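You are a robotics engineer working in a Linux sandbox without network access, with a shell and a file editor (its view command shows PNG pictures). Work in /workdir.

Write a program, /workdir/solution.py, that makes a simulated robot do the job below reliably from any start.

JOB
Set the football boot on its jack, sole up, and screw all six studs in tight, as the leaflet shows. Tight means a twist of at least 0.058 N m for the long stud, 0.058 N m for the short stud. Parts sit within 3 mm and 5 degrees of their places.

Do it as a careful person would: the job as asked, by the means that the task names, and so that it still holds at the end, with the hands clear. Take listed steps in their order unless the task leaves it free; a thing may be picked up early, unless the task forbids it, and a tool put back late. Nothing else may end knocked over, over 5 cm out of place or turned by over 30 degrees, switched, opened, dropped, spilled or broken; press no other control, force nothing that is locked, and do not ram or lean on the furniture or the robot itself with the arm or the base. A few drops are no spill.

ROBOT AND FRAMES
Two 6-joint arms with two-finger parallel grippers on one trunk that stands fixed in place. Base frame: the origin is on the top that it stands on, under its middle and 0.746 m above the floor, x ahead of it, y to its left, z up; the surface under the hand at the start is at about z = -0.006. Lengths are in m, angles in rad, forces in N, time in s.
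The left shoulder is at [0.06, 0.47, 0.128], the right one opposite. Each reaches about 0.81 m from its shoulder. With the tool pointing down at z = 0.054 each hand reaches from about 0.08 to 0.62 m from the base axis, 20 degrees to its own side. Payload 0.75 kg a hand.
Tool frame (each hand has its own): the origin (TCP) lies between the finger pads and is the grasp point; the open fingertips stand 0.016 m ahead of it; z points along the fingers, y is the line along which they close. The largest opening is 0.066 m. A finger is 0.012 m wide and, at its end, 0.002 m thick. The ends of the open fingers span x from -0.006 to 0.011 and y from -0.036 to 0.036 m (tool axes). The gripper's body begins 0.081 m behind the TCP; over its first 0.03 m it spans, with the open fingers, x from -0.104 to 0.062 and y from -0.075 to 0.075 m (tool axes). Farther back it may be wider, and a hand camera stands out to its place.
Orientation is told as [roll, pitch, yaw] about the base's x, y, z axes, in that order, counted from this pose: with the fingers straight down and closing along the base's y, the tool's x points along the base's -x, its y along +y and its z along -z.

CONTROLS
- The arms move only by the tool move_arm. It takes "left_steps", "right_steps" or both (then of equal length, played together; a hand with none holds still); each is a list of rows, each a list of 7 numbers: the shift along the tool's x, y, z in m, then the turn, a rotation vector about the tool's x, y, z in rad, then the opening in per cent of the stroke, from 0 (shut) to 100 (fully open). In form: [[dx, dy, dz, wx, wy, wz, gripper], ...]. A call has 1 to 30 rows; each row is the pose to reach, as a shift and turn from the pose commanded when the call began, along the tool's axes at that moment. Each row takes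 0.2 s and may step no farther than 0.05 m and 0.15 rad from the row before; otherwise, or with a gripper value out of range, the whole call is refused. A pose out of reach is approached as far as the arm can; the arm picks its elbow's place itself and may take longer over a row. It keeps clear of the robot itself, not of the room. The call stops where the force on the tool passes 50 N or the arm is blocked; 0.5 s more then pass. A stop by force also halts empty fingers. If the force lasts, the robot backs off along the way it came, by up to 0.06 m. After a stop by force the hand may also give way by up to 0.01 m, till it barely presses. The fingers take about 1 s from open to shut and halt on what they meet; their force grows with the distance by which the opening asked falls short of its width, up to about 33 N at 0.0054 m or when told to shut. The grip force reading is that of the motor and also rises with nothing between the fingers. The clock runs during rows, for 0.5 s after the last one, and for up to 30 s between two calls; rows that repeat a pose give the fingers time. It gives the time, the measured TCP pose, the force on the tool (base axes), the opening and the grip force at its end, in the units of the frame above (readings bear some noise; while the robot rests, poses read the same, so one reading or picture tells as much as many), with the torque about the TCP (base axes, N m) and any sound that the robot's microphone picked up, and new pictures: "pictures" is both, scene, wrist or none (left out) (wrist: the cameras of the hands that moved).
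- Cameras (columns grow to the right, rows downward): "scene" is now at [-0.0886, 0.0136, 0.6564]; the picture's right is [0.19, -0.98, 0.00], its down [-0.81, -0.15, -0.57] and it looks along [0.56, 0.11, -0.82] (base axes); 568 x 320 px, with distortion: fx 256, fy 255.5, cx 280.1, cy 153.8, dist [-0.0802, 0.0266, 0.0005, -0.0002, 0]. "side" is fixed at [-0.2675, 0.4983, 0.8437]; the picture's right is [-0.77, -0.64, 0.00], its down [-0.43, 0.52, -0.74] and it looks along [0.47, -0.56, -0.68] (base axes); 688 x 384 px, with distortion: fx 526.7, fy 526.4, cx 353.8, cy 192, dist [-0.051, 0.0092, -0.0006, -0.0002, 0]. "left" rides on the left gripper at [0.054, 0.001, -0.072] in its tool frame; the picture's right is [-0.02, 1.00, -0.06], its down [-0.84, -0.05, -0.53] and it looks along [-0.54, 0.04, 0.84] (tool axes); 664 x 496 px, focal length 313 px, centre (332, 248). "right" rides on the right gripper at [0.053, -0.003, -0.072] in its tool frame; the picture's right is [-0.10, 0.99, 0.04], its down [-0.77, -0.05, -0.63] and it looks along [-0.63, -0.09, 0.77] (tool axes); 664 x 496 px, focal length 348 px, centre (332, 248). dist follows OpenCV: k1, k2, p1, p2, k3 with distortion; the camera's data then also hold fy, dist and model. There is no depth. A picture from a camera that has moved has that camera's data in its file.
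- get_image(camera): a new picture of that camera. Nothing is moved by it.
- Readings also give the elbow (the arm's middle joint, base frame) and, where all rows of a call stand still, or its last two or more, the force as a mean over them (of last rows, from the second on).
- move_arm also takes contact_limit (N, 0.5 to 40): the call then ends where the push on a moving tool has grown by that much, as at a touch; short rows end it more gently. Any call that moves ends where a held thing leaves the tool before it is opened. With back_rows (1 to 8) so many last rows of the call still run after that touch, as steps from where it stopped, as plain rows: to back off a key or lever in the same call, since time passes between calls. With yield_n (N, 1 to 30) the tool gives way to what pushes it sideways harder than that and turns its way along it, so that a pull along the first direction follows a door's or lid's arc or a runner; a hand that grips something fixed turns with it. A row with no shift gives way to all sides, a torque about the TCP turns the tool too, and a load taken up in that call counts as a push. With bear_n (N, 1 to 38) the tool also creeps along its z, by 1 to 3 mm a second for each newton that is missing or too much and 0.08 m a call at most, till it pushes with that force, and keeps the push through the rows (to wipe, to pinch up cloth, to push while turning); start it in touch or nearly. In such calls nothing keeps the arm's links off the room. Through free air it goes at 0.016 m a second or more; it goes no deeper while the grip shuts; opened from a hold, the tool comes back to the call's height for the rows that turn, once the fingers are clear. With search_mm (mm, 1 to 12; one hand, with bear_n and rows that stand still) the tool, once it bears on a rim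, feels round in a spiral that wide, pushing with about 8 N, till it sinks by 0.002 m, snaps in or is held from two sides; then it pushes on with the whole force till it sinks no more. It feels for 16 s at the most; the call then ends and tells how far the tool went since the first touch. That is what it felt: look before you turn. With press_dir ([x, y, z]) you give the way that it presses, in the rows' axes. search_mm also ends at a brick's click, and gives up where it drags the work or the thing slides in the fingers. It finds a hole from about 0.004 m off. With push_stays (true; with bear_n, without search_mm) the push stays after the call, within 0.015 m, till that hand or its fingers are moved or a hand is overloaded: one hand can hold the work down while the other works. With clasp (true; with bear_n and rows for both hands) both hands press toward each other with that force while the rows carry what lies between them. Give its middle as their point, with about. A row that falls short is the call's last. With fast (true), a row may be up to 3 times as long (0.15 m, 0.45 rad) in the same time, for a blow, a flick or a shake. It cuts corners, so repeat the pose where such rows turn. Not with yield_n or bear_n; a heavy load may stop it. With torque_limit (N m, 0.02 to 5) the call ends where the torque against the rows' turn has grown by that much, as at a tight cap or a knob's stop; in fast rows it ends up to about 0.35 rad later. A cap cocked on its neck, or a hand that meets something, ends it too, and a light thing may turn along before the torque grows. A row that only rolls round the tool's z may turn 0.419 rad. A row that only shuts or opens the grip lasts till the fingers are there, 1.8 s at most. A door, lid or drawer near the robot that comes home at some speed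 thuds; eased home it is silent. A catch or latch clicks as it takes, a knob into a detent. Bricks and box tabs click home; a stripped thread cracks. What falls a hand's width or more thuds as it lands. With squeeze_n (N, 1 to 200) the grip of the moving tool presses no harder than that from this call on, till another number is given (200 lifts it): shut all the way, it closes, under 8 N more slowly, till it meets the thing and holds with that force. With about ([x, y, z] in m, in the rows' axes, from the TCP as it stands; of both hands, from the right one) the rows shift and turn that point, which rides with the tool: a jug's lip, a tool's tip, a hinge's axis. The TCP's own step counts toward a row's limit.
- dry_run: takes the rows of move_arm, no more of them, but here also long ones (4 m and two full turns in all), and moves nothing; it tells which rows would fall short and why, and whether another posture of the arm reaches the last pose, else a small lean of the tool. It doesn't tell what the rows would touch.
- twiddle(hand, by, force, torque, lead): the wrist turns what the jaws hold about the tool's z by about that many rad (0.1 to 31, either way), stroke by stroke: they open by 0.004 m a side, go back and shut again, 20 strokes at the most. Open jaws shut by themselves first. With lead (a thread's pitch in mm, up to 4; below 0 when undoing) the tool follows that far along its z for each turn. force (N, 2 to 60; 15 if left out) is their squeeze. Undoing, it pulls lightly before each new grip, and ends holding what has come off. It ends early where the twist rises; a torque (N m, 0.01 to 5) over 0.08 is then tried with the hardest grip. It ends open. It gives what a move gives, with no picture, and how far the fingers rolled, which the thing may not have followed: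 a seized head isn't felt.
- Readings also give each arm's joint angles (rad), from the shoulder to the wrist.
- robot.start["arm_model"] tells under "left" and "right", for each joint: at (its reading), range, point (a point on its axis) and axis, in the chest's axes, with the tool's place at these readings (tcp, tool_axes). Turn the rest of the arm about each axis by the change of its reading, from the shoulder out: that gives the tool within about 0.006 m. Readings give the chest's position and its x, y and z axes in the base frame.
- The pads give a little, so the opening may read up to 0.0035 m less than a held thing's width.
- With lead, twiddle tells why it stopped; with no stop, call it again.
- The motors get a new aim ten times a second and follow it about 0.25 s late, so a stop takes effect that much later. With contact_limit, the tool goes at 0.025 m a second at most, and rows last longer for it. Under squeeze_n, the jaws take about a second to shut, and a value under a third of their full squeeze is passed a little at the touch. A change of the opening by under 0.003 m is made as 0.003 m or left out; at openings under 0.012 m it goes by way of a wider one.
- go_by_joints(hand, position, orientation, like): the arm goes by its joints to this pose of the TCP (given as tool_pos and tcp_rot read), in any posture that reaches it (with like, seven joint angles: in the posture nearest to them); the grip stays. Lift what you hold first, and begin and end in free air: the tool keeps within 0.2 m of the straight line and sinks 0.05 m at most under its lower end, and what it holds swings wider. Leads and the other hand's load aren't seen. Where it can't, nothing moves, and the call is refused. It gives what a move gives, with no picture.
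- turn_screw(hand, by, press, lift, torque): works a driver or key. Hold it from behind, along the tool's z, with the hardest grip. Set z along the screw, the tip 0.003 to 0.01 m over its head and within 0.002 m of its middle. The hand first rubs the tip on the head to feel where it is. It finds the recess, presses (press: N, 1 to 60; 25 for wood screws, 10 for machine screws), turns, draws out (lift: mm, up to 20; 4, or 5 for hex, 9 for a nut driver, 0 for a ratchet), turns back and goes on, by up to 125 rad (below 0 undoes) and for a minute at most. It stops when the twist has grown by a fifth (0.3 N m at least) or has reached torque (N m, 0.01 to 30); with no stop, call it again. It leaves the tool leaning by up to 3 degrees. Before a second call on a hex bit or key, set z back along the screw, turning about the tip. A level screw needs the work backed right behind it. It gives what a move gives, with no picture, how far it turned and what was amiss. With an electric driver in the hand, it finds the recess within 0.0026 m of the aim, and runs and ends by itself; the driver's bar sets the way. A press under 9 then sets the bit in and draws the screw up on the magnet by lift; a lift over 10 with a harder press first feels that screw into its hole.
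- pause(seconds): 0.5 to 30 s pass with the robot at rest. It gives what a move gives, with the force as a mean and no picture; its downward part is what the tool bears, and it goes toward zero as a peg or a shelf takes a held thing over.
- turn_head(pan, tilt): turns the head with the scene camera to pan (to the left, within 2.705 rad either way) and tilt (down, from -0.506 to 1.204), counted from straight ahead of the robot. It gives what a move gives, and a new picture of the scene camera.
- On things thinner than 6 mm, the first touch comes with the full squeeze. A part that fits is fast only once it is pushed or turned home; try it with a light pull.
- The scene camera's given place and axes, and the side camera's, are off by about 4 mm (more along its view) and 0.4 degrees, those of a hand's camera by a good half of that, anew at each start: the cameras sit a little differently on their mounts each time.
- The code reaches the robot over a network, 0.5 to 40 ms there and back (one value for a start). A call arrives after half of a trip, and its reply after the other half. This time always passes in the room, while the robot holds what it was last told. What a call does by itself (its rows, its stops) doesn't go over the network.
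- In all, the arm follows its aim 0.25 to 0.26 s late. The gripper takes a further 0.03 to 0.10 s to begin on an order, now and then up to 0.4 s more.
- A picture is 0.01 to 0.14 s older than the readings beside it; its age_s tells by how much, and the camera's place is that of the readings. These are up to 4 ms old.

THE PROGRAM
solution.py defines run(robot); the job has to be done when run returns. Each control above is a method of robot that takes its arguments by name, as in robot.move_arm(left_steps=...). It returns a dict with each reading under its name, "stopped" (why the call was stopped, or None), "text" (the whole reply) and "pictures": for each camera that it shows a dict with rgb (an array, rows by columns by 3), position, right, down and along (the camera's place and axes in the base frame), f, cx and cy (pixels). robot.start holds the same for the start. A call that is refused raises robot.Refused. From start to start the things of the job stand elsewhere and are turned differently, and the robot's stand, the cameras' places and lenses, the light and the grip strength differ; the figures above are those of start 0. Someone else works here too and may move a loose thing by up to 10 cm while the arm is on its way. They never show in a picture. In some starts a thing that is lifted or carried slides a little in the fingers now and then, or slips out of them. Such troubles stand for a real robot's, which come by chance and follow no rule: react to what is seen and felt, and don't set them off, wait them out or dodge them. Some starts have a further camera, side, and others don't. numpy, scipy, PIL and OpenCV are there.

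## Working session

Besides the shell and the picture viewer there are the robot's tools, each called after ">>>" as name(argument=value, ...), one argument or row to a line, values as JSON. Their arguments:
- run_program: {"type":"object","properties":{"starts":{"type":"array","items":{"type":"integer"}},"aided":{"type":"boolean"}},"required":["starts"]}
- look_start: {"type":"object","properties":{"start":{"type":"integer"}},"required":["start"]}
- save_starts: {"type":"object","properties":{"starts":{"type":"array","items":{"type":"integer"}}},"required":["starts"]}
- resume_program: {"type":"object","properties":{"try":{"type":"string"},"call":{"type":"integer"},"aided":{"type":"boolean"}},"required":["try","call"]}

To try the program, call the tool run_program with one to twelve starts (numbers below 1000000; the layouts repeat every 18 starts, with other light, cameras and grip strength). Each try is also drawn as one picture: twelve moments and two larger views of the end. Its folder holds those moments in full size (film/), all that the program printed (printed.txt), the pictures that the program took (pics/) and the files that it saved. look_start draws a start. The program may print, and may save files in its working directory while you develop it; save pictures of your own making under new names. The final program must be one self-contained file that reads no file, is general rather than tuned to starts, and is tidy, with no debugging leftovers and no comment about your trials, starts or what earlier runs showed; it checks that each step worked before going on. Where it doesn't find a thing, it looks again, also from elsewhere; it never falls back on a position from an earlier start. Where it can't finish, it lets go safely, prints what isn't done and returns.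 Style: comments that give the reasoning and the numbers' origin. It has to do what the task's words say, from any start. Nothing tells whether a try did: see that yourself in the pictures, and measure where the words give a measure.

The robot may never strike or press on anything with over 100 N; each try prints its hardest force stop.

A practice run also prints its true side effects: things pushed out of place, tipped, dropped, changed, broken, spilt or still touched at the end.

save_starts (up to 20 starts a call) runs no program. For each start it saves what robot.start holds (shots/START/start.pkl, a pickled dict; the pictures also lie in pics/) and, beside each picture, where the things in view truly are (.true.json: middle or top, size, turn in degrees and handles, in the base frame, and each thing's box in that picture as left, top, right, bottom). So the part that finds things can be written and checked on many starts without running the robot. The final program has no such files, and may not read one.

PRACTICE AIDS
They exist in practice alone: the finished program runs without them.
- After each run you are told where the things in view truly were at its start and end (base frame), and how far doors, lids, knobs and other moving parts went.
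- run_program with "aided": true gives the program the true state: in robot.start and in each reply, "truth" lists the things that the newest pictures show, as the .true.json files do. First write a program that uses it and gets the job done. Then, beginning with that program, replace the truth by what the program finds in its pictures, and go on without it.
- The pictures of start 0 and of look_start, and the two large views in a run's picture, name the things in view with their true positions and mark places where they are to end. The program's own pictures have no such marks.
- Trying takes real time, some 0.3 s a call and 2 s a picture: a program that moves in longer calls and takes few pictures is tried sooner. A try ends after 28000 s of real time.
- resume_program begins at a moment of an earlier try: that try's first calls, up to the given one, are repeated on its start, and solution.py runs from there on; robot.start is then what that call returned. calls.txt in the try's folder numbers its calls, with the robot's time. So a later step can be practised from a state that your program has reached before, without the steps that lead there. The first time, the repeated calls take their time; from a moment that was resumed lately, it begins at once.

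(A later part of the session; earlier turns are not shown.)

```bash
cd /workdir && cat src/30_view.py src/40_bench.py
```

```text
# ---------------------------------------------------------------- pictures

def sample(image, pixels):
    """The image between its pixels, 0 outside it. A pixel's middle lies at + 0.5."""
    flat = np.clip(pixels, -9, 9999).astype(np.float32).reshape(-1, 2) - 0.5
    count = len(flat)
    flat = np.pad(flat, ((0, 512 - count % 512), (0, 0))).reshape(-1, 512, 2)
    values = cv2.remap(image, flat, None, cv2.INTER_LINEAR)
    return values.reshape(-1, *image.shape[2:])[:count].reshape(pixels.shape[:-1] + image.shape[2:])


def blur(image, sigma):
    return cv2.GaussianBlur(image.astype(np.float32), (0, 0), sigma)


def is_blue(rgb):
    red, green, blue = np.moveaxis(rgb.astype(np.float32), -1, 0)
    return (blue > 1.55 * red + 10) & (blue > 1.22 * green + 5)


class View:
    """A picture with its camera. A hand camera's place follows the arm's known errors."""

    def __init__(self, picture, arm=None):
        self.rgb, self.arm = np.ascontiguousarray(picture["rgb"], np.uint8), arm
        self.focal = np.array([picture["f"], picture.get("fy", picture["f"])])
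        self.centre = np.array([picture["cx"], picture["cy"]])
        self.radial = picture.get("dist", (0, 0))[:2]       # the other terms are under 0.2 px
        axes = axes_from(picture["along"], picture["right"])
        self.camera = pose(axes, picture["position"])
        self.edge_maps = {}
        self.free = np.ones(self.rgb.shape[:2], np.uint8)   # 0 where the fingers are
        if arm:
            self.q_read, self.width = arm.q_read, arm.width
            self.bracket = inverse(arm.as_read) @ self.camera
            self.place(arm.errors)
            for sign in (1, -1):
                self.mask(carry(self.tool, finger_points(self.width, sign)))
            self.free = cv2.erode(self.free, np.ones((7, 7), np.uint8), borderValue=0)

    def place(self, errors):
        self.tool = tool_pose(self.arm.side, self.q_read + Arm.joint_error(self.q_read, errors))
        self.camera = self.tool @ pose(cv2.Rodrigues(errors[11:14])[0] @ self.bracket[:3, :3],
                                       errors[8:11] + self.bracket[:3, 3])

    def mask(self, points):
        """Disregard the part of the picture that these points span."""
        pixels = np.clip(self.project(points), -3000, 3000)
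        cv2.fillConvexPoly(self.free, cv2.convexHull(pixels.astype(np.int32)), 0)

    @property
    def eye(self):
        return self.camera[:3, 3]

    def project(self, points):
        local = (np.asarray(points) - self.eye) @ self.camera[:3, :3]
        flat = local[..., :2] / np.maximum(local[..., 2:], 1e-3)
        if self.radial[0]:
            square = np.minimum(np.sum(flat ** 2, -1, keepdims=True), 3)
            flat = flat * (1 + self.radial[0] * square + self.radial[1] * square ** 2)
        return self.centre + self.focal * flat

    def ray(self, pixels):
        flat = bent = (np.asarray(pixels) - self.centre) / self.focal
        for _ in range(5):
            square = np.sum(flat ** 2, -1, keepdims=True)
            flat = bent / (1 + self.radial[0] * square + self.radial[1] * square ** 2)
        return unit(np.concatenate([flat, np.ones_like(square)], -1)) @ self.camera[:3, :3].T

    def on_level(self, pixels, height):
        ray = self.ray(pixels)
        return self.eye + ray * (height - self.eye[2]) / np.minimum(ray[..., 2:], -1e-3)

    def pixels_per_m(self, point):
        return self.focal[0] / max((point - self.eye) @ self.camera[:3, 2], 0.01)

    def sees(self, points, solids=None):
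        points = np.asarray(points)
        seen = sample(self.free, self.project(points)) > 0
        seen &= (points - self.eye) @ self.camera[:3, 2] > 0.02
        return seen & ~solids.hide(self.eye, points).reshape(seen.shape) if solids else seen

    def colours(self, points):
        return sample(self.rgb, self.project(points))

    def edge_map(self, sigma):
        """Colour edges as vectors at twice their normal's angle, 0 to 1 long.

        Each is measured against the strongest edge close by, so a faint outline counts
        nearly as much as a glint, and grain (some 2 grey levels a pixel) hardly at all.
        """
        if sigma not in self.edge_maps:
            smooth = blur(16 * np.sqrt(self.rgb.astype(np.float32)), sigma)
            dx, dy = (cv2.Scharr(smooth, -1, *way) / 32 for way in ((1, 0), (0, 1)))
            xx, yy, xy = (dx * dx).sum(2), (dy * dy).sum(2), (dx * dy).sum(2)
            size = np.sqrt(xx + yy) + 1e-6
            near = cv2.dilate(size, np.ones((2 * round(2 * sigma) + 1,) * 2, np.uint8))
            weight = 1 / (size * (near + 3.5 / sigma))
            self.edge_maps[sigma] = np.dstack([(xx - yy) * weight, 2 * xy * weight])
        return self.edge_maps[sigma]

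    def edge_match(self, poses, points, ways, sigma):
        """For each pose and model edge point, -1 to 1: how well an edge runs along it there."""
        axes, at = poses[:, :3, :3].transpose(0, 2, 1), poses[:, None, :3, 3]
        pixels = self.project(points @ axes + at)
        way = unit(self.project((points + 0.2 * MM * ways) @ axes + at) - pixels)
        found = sample(self.edge_map(sigma), pixels)
        return (found[..., 0] * (way[..., 1] ** 2 - way[..., 0] ** 2)
                - found[..., 1] * 2 * way[..., 0] * way[..., 1])

    def spots(self, darkness, radii, least):
        """The middles of round spots in an image of darkness, the plainest first."""
        layers = []
        for radius in radii:
            smooth = blur(darkness, radius * 0.7)
            xx, yy, xy = (cv2.Sobel(smooth, -1, *way) / 4 for way in ((2, 0), (0, 2), (1, 1)))
            # The smaller curvature: large on a spot, but not along a line or an edge.
            layers.append((-(xx + yy) / 2 - np.hypot((xx - yy) / 2, xy)) * radius ** 2)
        strength = np.max(layers, 0) * self.free
        peak = (strength == cv2.dilate(strength, np.ones((9, 9), np.uint8))) & (strength > least)
        rows, columns = np.nonzero(peak)
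        order = np.argsort(-strength[rows, columns])[:60]
        return np.column_stack([columns, rows])[order] + 0.5


def outline(corners, spacing, closed=True):
    """Evenly spaced points along a line through these corners, and its direction at each."""
    corners = np.array(corners, float)
    if closed:
        corners = np.vstack([corners, corners[:1]])
    sides = np.diff(corners, axis=0)
    ends = np.r_[0, np.cumsum(np.linalg.norm(sides, axis=1))]
    count = max(2, round(ends[-1] / spacing))
    marks = (np.arange(count) + 0.5) * ends[-1] / count
    side = np.searchsorted(ends, marks) - 1
    ways = unit(sides[side])
    return corners[side] + ways * (marks - ends[side])[:, None], ways


def ring(radius, height=0.0, corners=36, phase=0.0):
    angles = phase + np.arange(corners) * 2 * math.pi / corners
    return np.column_stack([radius * np.cos(angles), radius * np.sin(angles),
                            np.full(corners, height)])


def joined(outlines):
    return tuple(np.vstack(part) for part in zip(*outlines))


def find_shape(view, frame, edges, reach):
    """The pixel of a small shape's origin, sought this many pixels round its expected place.

    Gives the pixel and how well the shape fits there (0 to 1).
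    """
    points, ways = edges
    across = view.camera[:3, :2].T / view.pixels_per_m(frame[:3, 3])

    def score(offsets, sigma=0.8):
        poses = np.tile(frame, (len(offsets), 1, 1))
        poses[:, :3, 3] += offsets @ across
        return view.edge_match(poses, points, ways, sigma).mean(1)

    steps = np.arange(-reach, reach + 0.1, 1.0)
    offsets = grid(steps, steps).reshape(-1, 2)
    best, fit = climb(score, offsets[np.argmax(score(offsets))], [0.5, 0.5], 4, 40)
    return view.project(frame[:3, 3] + best @ across), fit


def match_pattern(view, points, spots, reach, within):
    """Pair known points with spots, allowing for a camera that points off by `reach` rad.

    Two pairs fix a shift, turn and small zoom of the picture; the one that brings most points
    to `within` pixels of a spot wins. Gives {index of the point: pixel}.
    """
    as_complex = np.array([1, 1j])
    expected, found = view.project(points) @ as_complex, spots @ as_complex
    near = [np.nonzero(np.abs(found - pixel) < reach * view.focal[0])[0] for pixel in expected]
    best, pairs = 0, {}
    for i, j in itertools.combinations(range(len(points)), 2):
        for a, b in itertools.product(near[i], near[j]):
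            zoom = (found[b] - found[a]) / (expected[j] - expected[i])
            if abs(zoom - 1) > 1.3 * reach:
                continue
            gaps = np.abs((found[a] + zoom * (expected - expected[i]))[:, None] - found)
            value = (np.clip(1.5 - 0.5 * gaps.min(1) / within, 0, None) @ (gaps.min(1) < within)
                     - abs(found[a] - expected[i]) / view.focal[0])
            if value > best:
                best = value
                pairs = {k: spots[row.argmin()] for k, row in enumerate(gaps) if row.min() < within}
    return pairs


def crossing(views, points):
    """Where the lines of sight to these points, one in each view, come nearest together."""
    across = [np.eye(3) - np.outer(*[unit(point - view.eye)] * 2)
              for view, point in zip(views, points)]
    return np.linalg.solve(sum(across), sum(part @ point for part, point in zip(across, points)))


# ------------------------------------------------------------ jack and rack
# Sizes are in mm, measured in calibrated pictures of a set whose rack holes are 49 mm apart.
# Jack, rack, boot and studs share one scale, which is found with the calibration.
# The jack's frame: on the table under the middle of its plate, x toward the toe cradle.

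PLATE, RACK = (93, 53, 9.8), (42, 73.5, 15.7)       # half length, half width, height
BOLTS = np.array([(x, y, 12.5) for x in (-78.3, 78.3) for y in (-39.2, 39.2)])
RACK_HOLES = np.array([(x, y, RACK[2]) for x in (-24.5, 24.5) for y in (-49, 0, 49)])
PIN = np.array([-45.5, 0.0, 48.3])                  # the pin's tip
SEAT = 31.0                                         # height of the shoulder under the pin
# The leaflet, in m: an A3 sheet that leans back from its lower edge.
SHEET = np.array([(0, -0.21, 0), (0, 0.21, 0), (0.134, 0.21, 0.265), (0.134, -0.21, 0.265)])


def flat_poses(rows, height):
    """Level poses from rows of x, y and heading."""
    zero = np.zeros(len(rows))
    return varied(np.eye(4), np.column_stack([rows[:, :2], zero + height, zero, zero, rows[:, 2]]))


def mean_under(view, image, poses, points):
    places = points @ poses[:, :3, :3].transpose(0, 2, 1) + poses[:, None, :3, 3]
    return sample(image.astype(np.float32), view.project(places)).mean(1)


def rim(size, wider):
    x, y = size[0] + wider, size[1] + wider
    return outline([(x, y, size[2]), (-x, y, size[2]), (-x, -y, size[2]), (x, -y, size[2])],
                   10)[0] * MM


def warmth(rgb, table):
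    """0 on the table, about 1 on wood and 2 on orange, whatever the colour cast."""
    return np.log((rgb + 8.0) / (table + 8.0)) @ [2, -1, -1]


def woodiness(view):
    return np.clip(warmth(view.rgb, table_colour(view)) / 0.7, 0, 1)


def table_colour(view):
    places = grid(np.arange(0.08, 0.42, 0.01), np.arange(-0.35, 0.35, 0.01), [0]).reshape(-1, 3)
    seen = view.sees(places)
    return np.median(view.colours(places[seen]) if seen.any() else view.rgb[0], 0)


def fingertip_edges(opening):
    """The outline of both fingertips as the hand's own camera sees it."""
    lines = [((-7.1, 1.5, 2), (-2, 0, 16)), ((-2, 0, 16), (7.7, 0, 16)),
             ((7.7, 2.3, 16), (11.3, 7.05, 2))]
    return joined(outline((np.array(line) * MM + [0, opening / 2, 0]) * [1, sign, 1], MM, False)
                  for line in lines for sign in (1, -1))


def fingertip_offset(view):
    """How far the camera truly sits from its given place, told by the open fingertips."""
    edges, tool = fingertip_edges(view.width), view.camera @ inverse(view.bracket)

    def score(offsets, sigma=0.7):
        poses = varied(tool, np.column_stack([offsets, 0 * offsets]))
        return view.edge_match(poses, *edges, sigma).mean(1)

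    offsets = grid(*[np.arange(-8, 8.1) * MM] * 3).reshape(-1, 3)
    best, _ = climb(lambda rows: score(rows, 1.5), offsets[np.argmax(score(offsets, 2.5))], [MM] * 3)
    return -climb(score, best, [0.3 * MM] * 3)[0]


class Bench:
    """Where jack, rack and leaflet stand; and the arms' errors, which are solved with them."""

    # What each unknown may be expected to be off by: an arm's errors, then `numbers`.
    ARM_SPREAD = np.array([0.03, 0.015, 0.02, 0.06, 0.06, 0.08, 0.005, 0.005]
                          + [0.00025] * 3 + [0.005] * 3)
    SPREAD = np.array([0.012, 0.012, 0.006, 0.03, 0.04, 0.012, 0.003, 0.01])

    def __init__(self, arms):
        self.arms = arms
        self.numbers = self.guess = None    # jack x, y, z, heading; scale; rack x, y, heading
        self.leaflet = None
        self.sightings = {}                 # view: {landmark's index: pixel}
        self.camera_offsets = {arm: [] for arm in arms}

    @staticmethod
    def frames(numbers):
        jack = pose(rot_z(numbers[3]), numbers[:3])
        return jack, jack @ pose(rot_z(numbers[7]), [numbers[5], numbers[6], 0])

    jack = property(lambda self: self.frames(self.numbers)[0])
    rack = property(lambda self: self.frames(self.numbers)[1])
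    table = property(lambda self: self.numbers[2])
    mm = property(lambda self: self.numbers[4] * MM)    # one of the model's mm, in m

    def landmarks(self, numbers):
        """The six rack holes, then the four bolts."""
        jack, rack = self.frames(numbers)
        mm = numbers[4] * MM
        return np.vstack([carry(rack, RACK_HOLES * mm), carry(jack, BOLTS * mm)])

    def ground(self, points):
        """The height of what lies under these points: table, plate or rack."""
        height = np.full(np.shape(points)[:-1], self.table)
        for frame, size in ((self.jack, PLATE), (self.rack, RACK)):
            local = np.abs(carry(inverse(frame), points)[..., :2]) / self.mm
            height = np.where((local < size[:2]).all(-1), self.table + size[2] * self.mm, height)
        return height

    def sheet(self):
        """The leaflet and its stand; and a wall that may be right behind, square to the jack."""
        wall = pose(self.jack[:3, :3], self.leaflet[:3, 3])
        sheet = self.leaflet @ pose(axes_from(SHEET[3] - SHEET[0], [1, 0, 0]))
        return [box(sheet, [-0.006, -0.218, 0], [0.03, 0.218, 0.305]),
                box(self.leaflet, [0.05, -0.218, 0], [0.2, 0.218, 0.1]),
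                box(self.leaflet, [0.1, -0.218, 0], [0.2, 0.218, 0.21]),
                box(wall, [-2, 0.2, -1], [2, 1, 2])]

    def solids(self):
        base = np.eye(4)
        # The trunk with its leaning mast, and the arms' feet.
        solids = [box(base, [-0.06, -0.06, 0], [0.06, 0.06, 0.1], 0.06),
                  rod([0, 0, 0.05], [-0.15, 0, 0.45], 0.04)]
        for shoulder in SHOULDER.values():
            solids += [box(shift(shoulder), [-0.22, -0.115, -0.14], [0.125, 0.115, -0.105]),
                       box(shift(shoulder), [-0.09, -0.09, -0.14], [0.09, 0.09, 0.04], 0.09)]
        if self.numbers is None:
            return solids + [box(base, [-1, -1, -1], [1, 1, 0.02]),
                             box(base, [0.05, -0.35, 0], [0.8, 0.4, 0.12])]
        solids.append(box(base, [-1, -1, -1], [1, 1, self.table]))
        if self.leaflet is not None:
            solids += self.sheet()
        jack, mm = self.jack, self.mm
        parts = [(jack, (-PLATE[0], -PLATE[1], -9), PLATE, 14),
                 (self.rack, (-RACK[0], -RACK[1], -9), RACK, 6),
                 (jack, (50, -17, 0), (63, 6, 64), 0),          # the cradle's post,
                 (jack, (52, -50, 62), (64, 40, 71), 0),        # its bar
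                 (jack, (52, -50, 62), (64, -43, 101), 0),      # and its cheeks
                 (jack, (52, 33, 62), (64, 40, 101), 0)]
        cone = jack @ shift(PIN * [1, 1, 0] * mm)
        parts += [(cone, (-radius, -radius, 0), (radius, radius, top), radius)
                  for radius, top in ((20, 15), (17, 22), (14, SEAT), (4, PIN[2]))]
        return solids + [box(frame, np.array(low) * mm, np.array(high) * mm, rounding * mm)
                         for frame, low, high, rounding in parts]

    def find_roughly(self, view):
        """Jack and rack in the head's picture: a dark slab with a wooden one beside it."""
        table = table_colour(view)
        wood = woodiness(view)
        dark = np.clip(2 * np.log((table[1] + 8) / (view.rgb[..., 1] + 8.0)), -0.5, 1)
        dark *= (1 - wood) * ~is_blue(view.rgb)

        def slab(image, size, rows, width):
            poses = flat_poses(rows, -0.005)
            return (mean_under(view, image, poses, rim(size, -width))
                    - mean_under(view, image, poses, rim(size, width)))

        rows = grid(np.arange(0.08, 0.56, 0.015), np.arange(-0.45, 0.45, 0.015),
                    np.arange(0, math.pi, 0.2)).reshape(-1, 3)
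        rack, rack_fit = climb(lambda rows: slab(wood, RACK, rows, 3) + slab(wood, RACK, rows, 7),
                               rows[np.argmax(slab(wood, RACK, rows, 14))], [0.007, 0.007, 0.1], 12)
        rows = np.array([(*(rack[:2] - apart * rot_z(way)[:2, 0]), way)
                         for way in (rack[2], rack[2] - math.pi)
                         for apart in np.arange(0.14, 0.3, 0.005)])
        jack, jack_fit = climb(lambda rows: slab(dark, PLATE, rows, 4) + slab(dark, PLATE, rows, 8),
                               rows[np.argmax(slab(dark, PLATE, rows, 10))], [0.004, 0.004, 0.02])
        if rack_fit < 0.7 or jack_fit < 0.2:
            return False
        self.guess = np.array([*jack[:2], -0.005, jack[2], 0.98, length((rack - jack)[:2]), 0, 0])
        self.numbers = self.guess.copy()
        return True

    def find_leaflet(self, view):
        """The leaflet in the head's picture: far more red light than the green table gives."""
        white = np.clip(np.log((view.rgb[..., 0] + 8.0) / (table_colour(view)[0] + 8)) / 0.45, 0, 1)
        edge = outline(SHEET, 0.025)[0]
        outward = unit(edge - SHEET.mean(0))

        def score(rows, width):
            poses = flat_poses(rows, self.table)
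            return (mean_under(view, white, poses, edge - width * outward)
                    - mean_under(view, white, poses, edge + width * outward))

        rows = grid(np.arange(0.24, 0.7, 0.02), np.arange(-0.4, 0.4, 0.02),
                    np.arange(-0.9, 0.9, 0.1)).reshape(-1, 3)
        starts = rows[np.argsort(-score(rows, 0.02))[:4]]
        best, fit = max((climb(lambda rows: score(rows, 0.004) + score(rows, 0.01), start,
                               [0.012, 0.012, 0.05], 10) for start in starts), key=lambda r: r[1])
        if fit > 0.6:
            self.leaflet = flat_poses(best[None], self.table)[0]
        return fit > 0.6

    def note_holes(self, view, reach):
        """Pick the rack's holes out of a picture whose camera may point well off."""
        holes = self.landmarks(self.numbers)[:6]
        radius = 2.5 * MM * view.pixels_per_m(holes.mean(0))
        wood = blur(woodiness(view), 3 * radius)
        spots = view.spots(-np.log(view.rgb[..., 0] + 20.0), radius * np.array([0.6, 0.9, 1.3]),
                           np.where(wood > 0.6, 0.08, np.inf))
        pairs = match_pattern(view, holes, spots, reach, 3 + 25 * reach)
        # The pattern, slid on by one hole, would still match four.
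        if len(pairs) >= 5:
            self.sightings[view] = pairs
            self.camera_offsets[view.arm].append(fingertip_offset(view))
        return len(pairs) >= 5

    def note_landmarks(self, view, reach, solids):
        """Find each landmark exactly, within this many pixels of where it is expected."""
        view.place(view.arm.errors)
        shapes = [ring(2.55)] * 6 + [ring(5.3, corners=6, phase=math.pi / 2)] * 4
        places = self.landmarks(self.numbers)
        found = {}
        for index, (place, shape) in enumerate(zip(places, shapes)):
            if view.sees(place + ring(5, 0.5, 6) * MM, solids).all():
                pixel, fit = find_shape(view, pose(self.jack[:3, :3], place),
                                        outline(shape * self.mm, 0.7 * MM), reach)
                if fit > (0.36 if reach > 2 else 0.25):
                    found[index] = pixel
        self.sightings[view] = found

    def misses(self, view, errors, places):
        view.place(errors)
        seen = self.sightings[view]
        # A bolt's shiny head is found less exactly than a hole.
        weights = np.where(np.array(list(seen)) < 6, 1, 0.5)[:, None]
        return (weights * (view.project(places[list(seen)]) - list(seen.values()))).ravel()

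    def solve(self, rounds=4):
        """Adjust the arms' errors and the bench to all sightings; gives the median miss in px."""
        spread = np.r_[np.tile(self.ARM_SPREAD, 2), self.SPREAD]
        prior = np.r_[np.zeros(28), self.guess]
        for k, arm in enumerate(self.arms):
            if self.camera_offsets[arm]:
                prior[14 * k + 8:14 * k + 11] = np.median(self.camera_offsets[arm], 0)
        x = np.r_[self.arms[0].errors, self.arms[1].errors, self.numbers]
        # The fingertips fix where the camera is as seen from them, 0.1 m along its view, so
        # a turn of the camera has to come with the matching shift.
        mixing = np.eye(36)
        for k in (0, 14):
            mixing[k + 8:k + 11, k + 11:k + 14] = np.cross(np.eye(3), [-0.05, 0, 0.085]).T
        weighted = mixing / spread[:, None]
        for count in range(rounds):
            normal, slope, all_misses = weighted.T @ weighted, weighted.T @ weighted @ (x - prior), []
            places = self.landmarks(x[28:])
            nudged = [self.landmarks(x[28:] + 1e-5 * step) for step in np.eye(8)]
            for view in filter(self.sightings.get, self.sightings):
                own = 14 * self.arms.index(view.arm) + np.arange(14)
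                columns = [self.misses(view, x[own] + 1e-5 * step, places) for step in np.eye(14)]
                columns += [self.misses(view, x[own], others) for others in nudged]
                miss = self.misses(view, x[own], places)
                jacobian, used = (np.array(columns) - miss).T / 1e-5, np.r_[own, 28:36]
                # Good sightings agree to 0.3 px; wild ones lose their weight round by round.
                weights = 1 / 0.3 ** 2 / (1 + (miss / max(0.7, 20 / 5 ** count)) ** 2)
                normal[np.ix_(used, used)] += jacobian.T @ (weights[:, None] * jacobian)
                slope[used] += jacobian.T @ (weights * miss)
                all_misses += list(np.abs(miss))
            x = x - np.linalg.solve(normal, slope)
        self.arms[0].errors, self.arms[1].errors, self.numbers = x[:14], x[14:28], x[28:]
        for view in self.sightings:
            view.place(view.arm.errors)
        return float(np.median(all_misses)) if all_misses else math.inf
```

```bash
cd /workdir && cat src/50_boot.py src/60_studs.py
```

```text
# ----------------------------------------------------------------- the boot
# Its frame: under the last's pin hole, on the plane that it stands on; x toward the toe.

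# Cuts across the blue upper: x, y of the middle, half width, top.
UPPER = np.array([(-44, 0, 5, 40), (-40, 0, 14, 54), (-30, 0, 24, 60), (-15, 0, 27.5, 61),
                  (0, 0, 27.5, 61), (18, 0, 27, 62), (36, 0, 27, 63), (55, 1.5, 30, 59),
                  (75, 4, 35, 50), (95, 5.5, 37, 42), (112, 6.5, 34.5, 36), (126, 7, 27, 29),
                  (135, 7, 18, 20), (139, 7, 7, 13)])
WELT, LAST_TOP = 9.0, 80.0
# The mouths of the threaded inserts: four in the forefoot, then two in the heel.
SOCKETS = np.array([(x, y + side * apart, 0) for x, y, apart in
                    ((107.9, 6.1, 20.65), (62.7, 2.35, 20.65), (-18.2, 0, 17.1)) for side in (1, -1)])
INSERT, BOSS = 4.1, 9.6         # radii of the brass and of the raised ring round it
# The sole's outline, 2 mm back from the bosses.
SOLE = np.array([(x, y, 2) for x, y in (
    (-45.1, -6.6), (-43.1, -14), (-39.3, -20.4), (-33.4, -25.1), (-26.3, -27.8), (-2.2, -28.3),
    (18.1, -26.8), (36.9, -26.8), (50.6, -27.8), (72.3, -32.1), (86.2, -33), (93.8, -32.7),
    (106.3, -30.1), (114, -27.6), (123.4, -22.7), (129.5, -17.7), (133.7, -12), (138.4, -1.5),
    (138.5, 14.1), (136.2, 21.5), (132.9, 27.9), (128.3, 33.3), (122.9, 37.2), (117.6, 39.7),
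    (110, 41.5), (98.8, 42.3), (89.5, 42), (82, 40.8), (69.6, 37.6), (49.3, 30.6), (30.7, 27.4),
    (21.9, 26.8), (5.6, 28.1), (-25.5, 28.2), (-33.4, 25.3), (-39.3, 20.4), (-43, 14.3), (-45, 6.6))])


def stadium(back, front, radius, heights):
    return np.vstack([ring(radius, z, 12) + [x, 0, 0] for z in heights
                      for x in (back + radius, front - radius)])


def boot_pieces():
    """The boot as convex pieces of 48 points each: those of sole, upper, and collar with last."""
    angles = np.linspace(0, math.pi, 24)
    reach = (np.abs(np.cos(angles)) ** 2.8 + np.sin(angles) ** 2.8) ** (-1 / 2.8)   # a squarish arch
    x, middle, half, top = UPPER.T[:, :, None]
    layers = []
    for height in (2 + 0 * top, top):
        cuts = np.stack([x + 0 * angles, middle + half * reach * np.cos(angles),
                         WELT + (height - WELT) * reach * np.sin(angles)], -1)
        layers.append(np.hstack([cuts[:-1], cuts[1:]]))
    return *layers, np.array([stadium(-36, 46, 19, (60, 63)), stadium(-30, 40, 13, (62, LAST_TOP))])


PIECES = boot_pieces()


def boot_solids(frame, mm):
    parts = [((-46, -28, 0), (62, 28, 50), 24), ((-42, -22, 0), (60, 22, 64), 20),
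             ((-31, -13.5, 0), (41, 13.5, LAST_TOP), 13), ((52, -33, 0), (140, 44, 28), 34),
             ((40, -24, 0), (118, 33, 42), 24), ((40, -20, 0), (88, 25, 54), 18)]
    return [box(frame, np.array(low) * mm, np.array(high) * mm, rounding * mm)
            for low, high, rounding in parts]


def boot_balls(mm):
    points = np.vstack([SOLE[::2], PIECES[1][::2, 27::4].reshape(-1, 3), PIECES[2][1, 24::2]])
    return np.column_stack([points, np.full(len(points), 3)]) * mm


def blue_patch(view, bench):
    """The largest blue patch on the table, with the gaps that the laces leave closed."""
    blue = is_blue(blur(view.rgb, 0.7)).astype(np.uint8) * view.free
    rows, columns = np.nonzero(blue)
    places = view.on_level(np.column_stack([columns, rows]), bench.table + 0.02)
    blue[rows, columns] = np.all(np.abs(places[:, :2] - [0.3, 0]) < [0.35, 0.5], 1)
    if bench.leaflet is not None:       # it has pictures of the boot
        blue[rows, columns] &= ~Solids(bench.sheet()).hide(view.eye, places)
    labels, _ = ndimage.label(cv2.dilate(blue, np.ones((7, 7))))
    blue *= labels == 1 + np.argmax(np.bincount(labels.ravel(), blue.ravel(), 2)[1:])
    size = 3 + 2 * int(blue.sum() ** 0.5 / 40)
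    return cv2.morphologyEx(blue, cv2.MORPH_CLOSE, np.ones((size, size)))


def blue_overlap(view, patch, boot, mm):
    """0 to 1: how well the blue of a boot at this pose would cover the patch."""
    eye = carry(inverse(boot), view.eye)[2] / mm
    order = (0, 1, 2) if eye > 62 else (0, 2, 1) if eye > WELT else (2, 1, 0)    # far to near
    drawn = np.zeros_like(patch)
    for layer in order:
        pixels = np.clip(view.project(carry(boot, PIECES[layer] * mm)) - 0.5, -3000, 3000)
        for piece in (8 * pixels).astype(np.int32):
            cv2.fillConvexPoly(drawn, cv2.convexHull(piece), int(layer == 1), shift=3)
    drawn &= view.free
    return cv2.countNonZero(drawn & patch) / (1 + cv2.countNonZero(drawn | patch))


def find_standing_boot(views, bench):
    """The pose of a boot that stands on the table, and how well it fits."""
    patches = [blue_patch(view, bench) for view in views]
    middle = shift(-np.array([65, 0, 0]) * bench.mm)        # that of the blue

    def score(rows):
        return np.array([np.mean([blue_overlap(view, patch, boot, bench.mm)
                                  for view, patch in zip(views, patches)])
                         for boot in flat_poses(rows, bench.table) @ middle])

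    pixel = np.nan_to_num(ndimage.center_of_mass(patches[0] + 1e-9))[::-1]
    x, y, _ = views[0].on_level(pixel, bench.table + 0.03)
    starts = [(x, y, way) for way in np.radians(np.arange(0, 360, 60))]
    best, _ = max((climb(score, start, [0.012, 0.012, 0.3], 5, 25) for start in starts),
                  key=lambda result: result[1])
    best, fit = climb(score, best, [0.005, 0.005, 0.1], 10, 30)
    return flat_poses(best[None], bench.table)[0] @ middle, fit


def dark_marks(view):
    """The middles of dark oval marks on an even, bright ground."""
    blue = blur(view.rgb[..., 2], 0.8)          # brass is dark in blue even where it glints
    ground = cv2.morphologyEx(blue, cv2.MORPH_CLOSE, np.ones((75, 75)))
    marks, corner = [], np.array(blue.shape[::-1]) - 1
    for share in (0.65, 0.52, 0.4, 0.3):
        dark = (blue < share * ground).astype(np.uint8)
        for contour in cv2.findContours(dark, cv2.RETR_LIST, cv2.CHAIN_APPROX_NONE)[0]:
            hull = cv2.convexHull(contour)[:, 0]
            moments = cv2.moments(hull)
            if not 20 < moments["m00"] < 6000:
                continue
            middle = np.array([moments["m10"], moments["m01"]]) / moments["m00"]
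            inner, outer = (sample(blue, np.clip(middle + k * (hull - middle) + 0.5, 1, corner))
                            for k in (0.5, 1.7))
            if np.median(inner) < 0.65 * np.percentile(outer, 10) and all(
                    length(middle - mark) > 2 + 0.5 * moments["m00"] ** 0.5 for mark in marks):
                marks.append(middle + 0.5)
    return np.reshape(marks, (-1, 2))


def match_sole(view, expected, mm, reach):
    """The boot's pose, within `reach` of the expected one, that puts most sockets on marks."""
    sockets, marks = SOCKETS * mm, dark_marks(view)
    rays = view.ray(marks)
    flat = rays @ view.camera[:3, :3]
    flat = flat[:, :2] / flat[:, 2:]
    near = [np.nonzero(np.linalg.norm(np.cross(rays, place - view.eye), axis=1) < reach)[0]
            for place in carry(expected, sockets)]
    ends = np.vstack([sockets, LAST_TOP * mm * UP])
    best, found = 3, None
    for three in map(list, itertools.combinations(range(6), 3)):
        for chosen in map(list, itertools.product(*(near[k] for k in three))):
            if len(set(chosen)) < 3 or len({k % 2 for k in three}) < 2:
                continue
            _, turns, shifts = cv2.solveP3P(sockets[three], flat[chosen], np.eye(3), None,
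                                            cv2.SOLVEPNP_AP3P)
            for vector, at in zip(turns, shifts):
                boot = view.camera @ pose(cv2.Rodrigues(vector)[0], at.ravel())
                off = np.linalg.norm(carry(boot, ends) - carry(expected, ends), axis=1).max()
                if off < 2 * reach:
                    gaps = np.cross(rays, carry(boot, sockets)[:, None] - view.eye)
                    gaps = np.linalg.norm(gaps, axis=2).min(1) / (2.5 * MM)
                    value = np.sum((gaps < 1) * (1 - 0.3 * gaps)) - 0.3 * off / reach
                    if value > best:
                        best, found = value, boot
    return found


def find_sole(view, expected, mm, reach, lean=0.3):
    """The boot's pose from four or more of its sockets, or None.

    `lean` is how far, in rad, it may be expected to be tilted from the expected pose.
    """
    boot = match_sole(view, expected, mm, reach)
    return None if boot is None else refine_sole(view, boot, expected, mm, lean)


def refine_sole(view, boot, expected, mm, lean):
    edges, places, pixels = outline(ring(INSERT * mm), 0.6 * MM), [], []
    for socket in SOCKETS * mm:
        frame = boot @ shift(socket)
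        if view.sees(carry(frame, edges[0])).mean() > 0.8:
            pixel, fit = find_shape(view, frame, edges, 1 + 2.5 * MM * view.pixels_per_m(frame[:3, 3]))
            if fit > 0.42:
                places.append(socket)
                pixels.append(pixel)
    if len(places) < 4:
        return None

    def misses(change):
        trial = varied(boot, change[None])[0]
        tilt = np.cross(trial[:3, 2], expected[:3, 2])
        return np.r_[(view.project(carry(trial, places)) - pixels).ravel() / 0.4, tilt / lean]

    result = least_squares(misses, np.zeros(6), loss="soft_l1", x_scale=[MM] * 3 + [0.01] * 3)
    return varied(boot, result.x[None])[0]


def sole_edges(eye):
    """The edges of the sole that show from this eye, all in the boot's frame and in mm."""
    points, ways = outline(SOLE, 2)
    facing = np.sum(np.cross(ways, UP) * unit(eye - points), 1) > 0.05
    rings = [outline(socket + ring(radius), spacing) for socket in SOCKETS
             for radius, spacing in ((INSERT, 1), (BOSS, 4))]
    return joined([(points, ways), (points[facing] + (WELT - 2) * UP, ways[facing])] + rings)


def track_sole(view, boot, mm, hiding, reach=6 * MM, depth=1.5 * MM):
    """The pose of a boot that lies within `reach` of this one, and how well its sole fits."""
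    points, ways = sole_edges(carry(inverse(boot), view.eye) / mm)
    seen = view.sees(carry(boot, points * mm), hiding)
    if seen.sum() < 20:
        return boot, 0.0
    middle = points[seen].mean(0) * mm
    frame, edges = boot @ shift(middle), (points[seen] * mm - middle, ways[seen])
    # The unknowns: two shifts in the sole's plane, one along the line of sight, and the heading.
    changes = np.eye(6)[[0, 1, 2, 5]]
    changes[2, :3] = unit(carry(inverse(frame), view.eye))

    def score(rows, sigma=2.0):
        return view.edge_match(varied(frame, rows @ changes), *edges, sigma).mean(1)

    steps = np.arange(-reach, 1.01 * reach, MM)
    rows = grid(steps, steps, [0], [-0.03, 0, 0.03]).reshape(-1, 4)
    best, _ = climb(score, rows[np.argmax(score(rows))], [0.5 * MM, 0.5 * MM, depth, 0.012], 6, 80)
    best, fit = climb(lambda rows: score(rows, 1.0), best, [0.2 * MM, 0.2 * MM, depth / 2, 0.004], 6, 80)
    return varied(frame, best[None] @ changes)[0] @ shift(-middle), fit


# ---------------------------------------------------------------- the studs
# A stud's frame: in the middle of its body, z toward the dome, x through two of its corners.

STEM, FLANGE, FLAT, CORNER = 2.1, 8.65, 7.35, 8.49      # radii
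TIP, FOOT, WAIST, BROW = -11.3, -5.5, -3.5, 5.5         # ends of stem, flange and hexagon
DOME = {"short": (3.55, 8.5), "long": (3.9, 12.1)}      # radius and height of its top
DOME_BASE = 6.4
# How a loose stud can rest, by the tilt of its axis: on a flat, on stem and flange,
# on the top of its dome, on the side of its dome.
RESTS = {"short": np.radians([90, 48, 180, 142]), "long": np.radians([90, 48, 180, 118])}


def inside_stud(kind, points):
    x, y, z = np.moveaxis(points, -1, 0)
    top_radius, top = DOME[kind]
    radius = np.select([z < TIP, z < FOOT, z < WAIST, z < top],
                       [-1, STEM, FLANGE, np.interp(z, [BROW, top], [DOME_BASE, top_radius])], -1)
    hexagon = np.maximum(np.abs(y), 0.866 * np.abs(x) + 0.5 * np.abs(y)) < FLAT - 0.1
    return (np.hypot(x, y) < radius - 0.1) | (hexagon & (z > FOOT) & (z < BROW))


@functools.cache
def stud_creases(kind):
    top_radius, top = DOME[kind]
    corners = ring(CORNER, corners=6)
    lines = [outline([corner + WAIST * UP, corner + BROW * UP], 1, False) for corner in corners]
    return joined(lines + [outline(corners + BROW * UP, 1.2), outline(ring(top_radius, top), 1),
                           outline(ring(FLANGE, FOOT), 1), outline(ring(STEM, TIP), 0.7)])


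def stud_edges(kind, eye):
    """The edges of a stud that show from this eye, all in its own frame and in mm."""
    top_radius, top = DOME[kind]
    lines = [stud_creases(kind)]
    for (low, z_low), (high, z_high), spacing in (((STEM, TIP), (STEM, FOOT), 0.6),
                                                  ((FLANGE, FOOT), (FLANGE, WAIST), 1),
                                                  ((DOME_BASE, BROW), (top_radius, top), 0.8)):
        # A cone's outline lies where the line of sight just grazes it.
        cosine = (low + (high - low) * (eye[2] - z_low) / (z_high - z_low)) / (length(eye[:2]) + MM)
        for side in (1, -1) if abs(cosine) < 1 else ():
            out = rot_z(heading(eye) + side * math.acos(cosine))[:, 0]
            lines.append(outline([low * out + z_low * UP, high * out + z_high * UP], spacing, False))
    points, ways = joined(lines)
    steps = np.array([0.5, 1, 2, 3, 4.5, 6, 8, 10, 13])[:, None, None]
    shows = ~inside_stud(kind, points + steps * unit(eye - points)).any(0)
    return points[shows], ways[shows]


@functools.cache
def stud_faces(kind):
    """Rows of corners, outward normal, and the two ends of the part that the face belongs to."""
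    faces = []
    for low, high, count in (((STEM, TIP), (STEM, FOOT), 6), ((FLANGE, FOOT), (FLANGE, WAIST), 18),
                             ((CORNER, WAIST), (CORNER, BROW), 6), ((DOME_BASE, BROW), DOME[kind], 18)):
        a, b = ring(*low, count), ring(*high, count)
        for corners in [a[::-1], b] + [np.array([a[k - 1], a[k], b[k], b[k - 1]]) for k in range(count)]:
            faces.append((corners, unit(np.cross(*np.diff(corners[:3], axis=0))), (low[1], high[1])))
    return faces


def oddness(view, place):
    """0 to 1: how far each pixel's hue departs from that of the ground round it.

    Shadows keep the ground's hue; orange does not, nor does silver that mirrors the ceiling.
    """
    ground = cv2.medianBlur(view.rgb, 1 + 2 * min(100, int(22 * MM * view.pixels_per_m(place))))
    ratio = blur(np.log((view.rgb + 8.0) / (ground + 8.0)), 0.8)
    odd = np.maximum(3 ** 0.5 * ratio.std(2) + 0.06 * ratio.mean(2), 0)
    near = place + np.vstack([ring(radius * MM, 0, 12) for radius in (2, 4, 6, 8)])
    return np.tanh(1.5 * odd / max(0.05, float(np.percentile(sample(odd, view.project(near)), 85))))


def rest_height(kind, tilt):
    profile = np.array([(STEM, TIP), (FLAT, FOOT), (FLAT, BROW), DOME[kind]])
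    return float(np.max(profile @ [math.sin(tilt), -math.cos(tilt)]))


class Stud:
    def __init__(self, kind, frame, mm):
        self.kind, self.frame, self.mm = kind, frame, mm
        self.socket = None      # the index of the socket whose thread has caught it
        self.tight = False

    @property
    def place(self):
        return self.frame[:3, 3]

    def solid(self):
        low, high = (-CORNER, -CORNER, TIP + 2), (CORNER, CORNER, DOME[self.kind][1])
        return box(self.frame, np.array(low) * self.mm, np.array(high) * self.mm, CORNER * self.mm)

    def balls(self):
        return np.array([(0, 0, TIP + STEM, STEM), (0, 0, 0, FLAT),
                         (0, 0, DOME[self.kind][1] - 4, 4)]) * self.mm

    def scorer(self, view, frame, sharpness):
        """A function that tells how well the stud's edges fit at poses near this one.

        `sharpness` is the miss, in m, that an edge should still answer to.
        """
        points, ways = stud_edges(self.kind, carry(inverse(frame), view.eye) / self.mm)
        seen = view.sees(carry(frame, points * self.mm))
        points, ways = points[seen] * self.mm, ways[seen]
        sigma = 2 ** (round(2 * math.log2(sharpness * view.pixels_per_m(frame[:3, 3]))) / 2)
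        # Dividing by less than the count favours the pose that explains more of the picture.
        weight = math.sqrt(150 * (1 + len(points)))
        return lambda poses: view.edge_match(poses, points, ways, max(sigma, 0.7)).sum(1) / weight

    def refine(self, view, frame, shifts, turns):
        """The best pose near this one and its fit, sought along these shifts and turns."""
        ways = block_diag(shifts @ frame[:3, :3], turns @ frame[:3, :3])
        for spread, sharpness in ((1, 0.7 * MM), (0.35, 0.3 * MM)):
            score = self.scorer(view, frame, sharpness)
            best, fit = climb(lambda rows: score(varied(frame, rows @ ways)), np.zeros(len(ways)),
                              np.full(len(ways), spread), 6, 20 * len(ways))
            frame = varied(frame, best[None] @ ways)[0]
        return frame, fit

    def sketch(self, view, frame, half):
        """Small images of how the stud would look: its oddness, and its edges as vectors."""
        eye = carry(inverse(frame), view.eye) / self.mm
        sight, corner = -unit(eye), view.project(frame[:3, 3]) - half
        odd, edges = np.zeros((2 * half + 1,) * 2), np.zeros((2 * half + 1,) * 2 + (2,), np.float32)

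        def pixels(points):
            return view.project(carry(frame, points * self.mm)) - corner

        for corners, normal, ends in sorted(stud_faces(self.kind),
                                            key=lambda face: -min(abs(eye[2] - z) for z in face[2])):
            if normal @ sight < 0:
                mirrors_ground = frame[2, :3] @ (sight - 2 * (sight @ normal) * normal) < 0
                dull = self.kind == "long" and mirrors_ground and ends[0] > TIP
                cv2.fillConvexPoly(odd, (8 * pixels(corners)).astype(np.int32), 0.3 if dull else 1,
                                   shift=3)
        points, ways = stud_edges(self.kind, eye)
        x, y = unit(pixels(points + 0.2 * ways) - pixels(points)).T
        columns, rows = np.clip(pixels(points).round().astype(int), 0, 2 * half).T
        np.add.at(edges, (rows, columns), np.column_stack([y * y - x * x, -2 * x * y]))
        return blur(odd, 1), edges / math.sqrt(150 * len(points))

    def matcher(self, view, reach):
        """A function that slides a pose across the picture to where it fits best, within
        `reach` of the stud's place, and gives that pose and its fit."""
        scale = view.pixels_per_m(self.place)
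        half, reach = int(14 * MM * scale), int(reach * scale)
        steps = np.arange(-half - reach, half + reach + 1)
        window = grid(steps, steps)[..., ::-1] + view.project(self.place)

        def fine(image, sigma=1.5 * MM * scale):
            return image - blur(image, sigma)

        free = sample(view.free, window)
        odd = fine(sample(oddness(view, self.place), window)) * free
        edges = fine(sample(view.edge_map(0.8), window), 2.5) * free[..., None]

        def match(frame):
            drawn_odd, drawn_edges = self.sketch(view, frame, half)
            fits = (cv2.matchTemplate(odd, fine(drawn_odd), cv2.TM_CCOEFF_NORMED)
                    + 3 * cv2.matchTemplate(edges, drawn_edges, cv2.TM_CCORR))
            _, fit, _, (column, row) = cv2.minMaxLoc(fits)
            return pose(frame[:3, :3], view.on_level(window[row + half, column + half], frame[2, 3])), fit

        return match

    def fit_resting(self, views, ground):
        """Try every way of resting near its place, keep the best, and give its fit and its
        lead over the best that is clearly different.

        Views from very different postures disagree by a millimetre or two, so they share
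        only the way of resting; the place is that of the first.
        """
        matchers, trials = [self.matcher(view, 0.014) for view in views], []
        for tilt in RESTS[self.kind]:
            at = [*self.place[:2], ground + rest_height(self.kind, tilt) * self.mm]
            for way in np.radians(np.arange(0, 60 if tilt > 3 else 360, 10)):
                frames, fits = zip(*(match(pose(rot_z(way) @ turn([tilt, 0, 0]), at)) for match in matchers))
                # Most studs come to rest on a flat, so that wins a near tie.
                trials.append((np.mean(fits) + 0.05 * (tilt == RESTS[self.kind][0]), frames[0]))
        fit, frame = max(trials, key=lambda trial: trial[0])
        rival = max(value for value, other in trials if angle_between(other[:3, 2], frame[:3, 2]) > 0.4)
        self.frame = self.refine(views[0], frame, 0.3 * MM * LEVEL, 0.06 * UP[None])[0]
        return fit, fit - rival

    def find_again(self, view):
        """Correct its place from a slant view, which tells only the part across the line of
        sight; gives the fit."""
        frame, fit = self.matcher(view, 0.007)(self.frame)
        sight = axes_from(frame[:3, 3] - view.eye, [1, 0.1, 0])
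        frame[:3, 3] = view.eye + sight[:, 2] * length(self.place - view.eye)
        self.frame = self.refine(view, frame, 0.4 * MM * sight[:, :2].T, 0.05 * UP[None])[0]
        return fit


def colour_kind(view, place):
    """Orange has a warmth of 0.75 and more; silver stays under 0.3 even where it mirrors wood."""
    disc = np.vstack([ring(radius * MM, 0, 12) for radius in (2, 4, 6)]) @ view.camera[:3, :3].T
    return "short" if warmth(view.colours(place + disc), 100).mean() > 0.55 else "long"


def knobbliness(view, radius):
    """Large where a picture has edges in all directions within this many pixels."""
    smooth = blur(16 * np.sqrt(view.rgb.astype(np.float32)), max(0.6, radius / 7))
    dx, dy = (cv2.Scharr(smooth, -1, *way) / 32 for way in ((1, 0), (0, 1)))
    xx, yy, xy = (blur(product.sum(2), 0.7 * radius) for product in (dx * dx, dy * dy, dx * dy))
    return radius * np.sqrt(np.maximum((xx + yy) / 2 - np.hypot((xx - yy) / 2, xy), 0))


def likely_places(views, bench, solids):
    """Places that look knobbly in all views that show them, the likeliest first."""
    places = grid(np.arange(0, 0.62, 0.003), np.arange(-0.5, 0.4, 0.003), [0.0])[:, :, 0]
    places[..., 2] = bench.ground(places) + 8 * MM
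    total, count = np.zeros((2, *places.shape[:2]))
    for view in views:
        seen, pixels = view.sees(places, solids), view.project(places)
        radius = 8 * MM * view.focal[0] / np.maximum((places - view.eye) @ view.camera[:3, 2], 0.01)
        levels = np.clip(np.round(1.5 * np.log2(radius)), 2, 7)
        for level in np.unique(levels[seen]):
            part = seen & (levels == level)
            total[part] += np.log(3 + sample(knobbliness(view, 2 ** (level / 1.5)), pixels[part]))
        count += seen
    # Studs reach 55 to 100, bare table about 6; a place seen only once is given less credit.
    strength = np.exp((total + 0.2 * math.log(6)) / (count + 0.2))
    peaks = (strength == ndimage.maximum_filter(strength, 7)) & (strength > 25)
    places = places[peaks][np.argsort(-strength[peaks])]
    marks = bench.landmarks(bench.numbers)
    return [place for place in places if np.linalg.norm((marks - place)[:, :2], axis=1).min() > 7 * MM]
```

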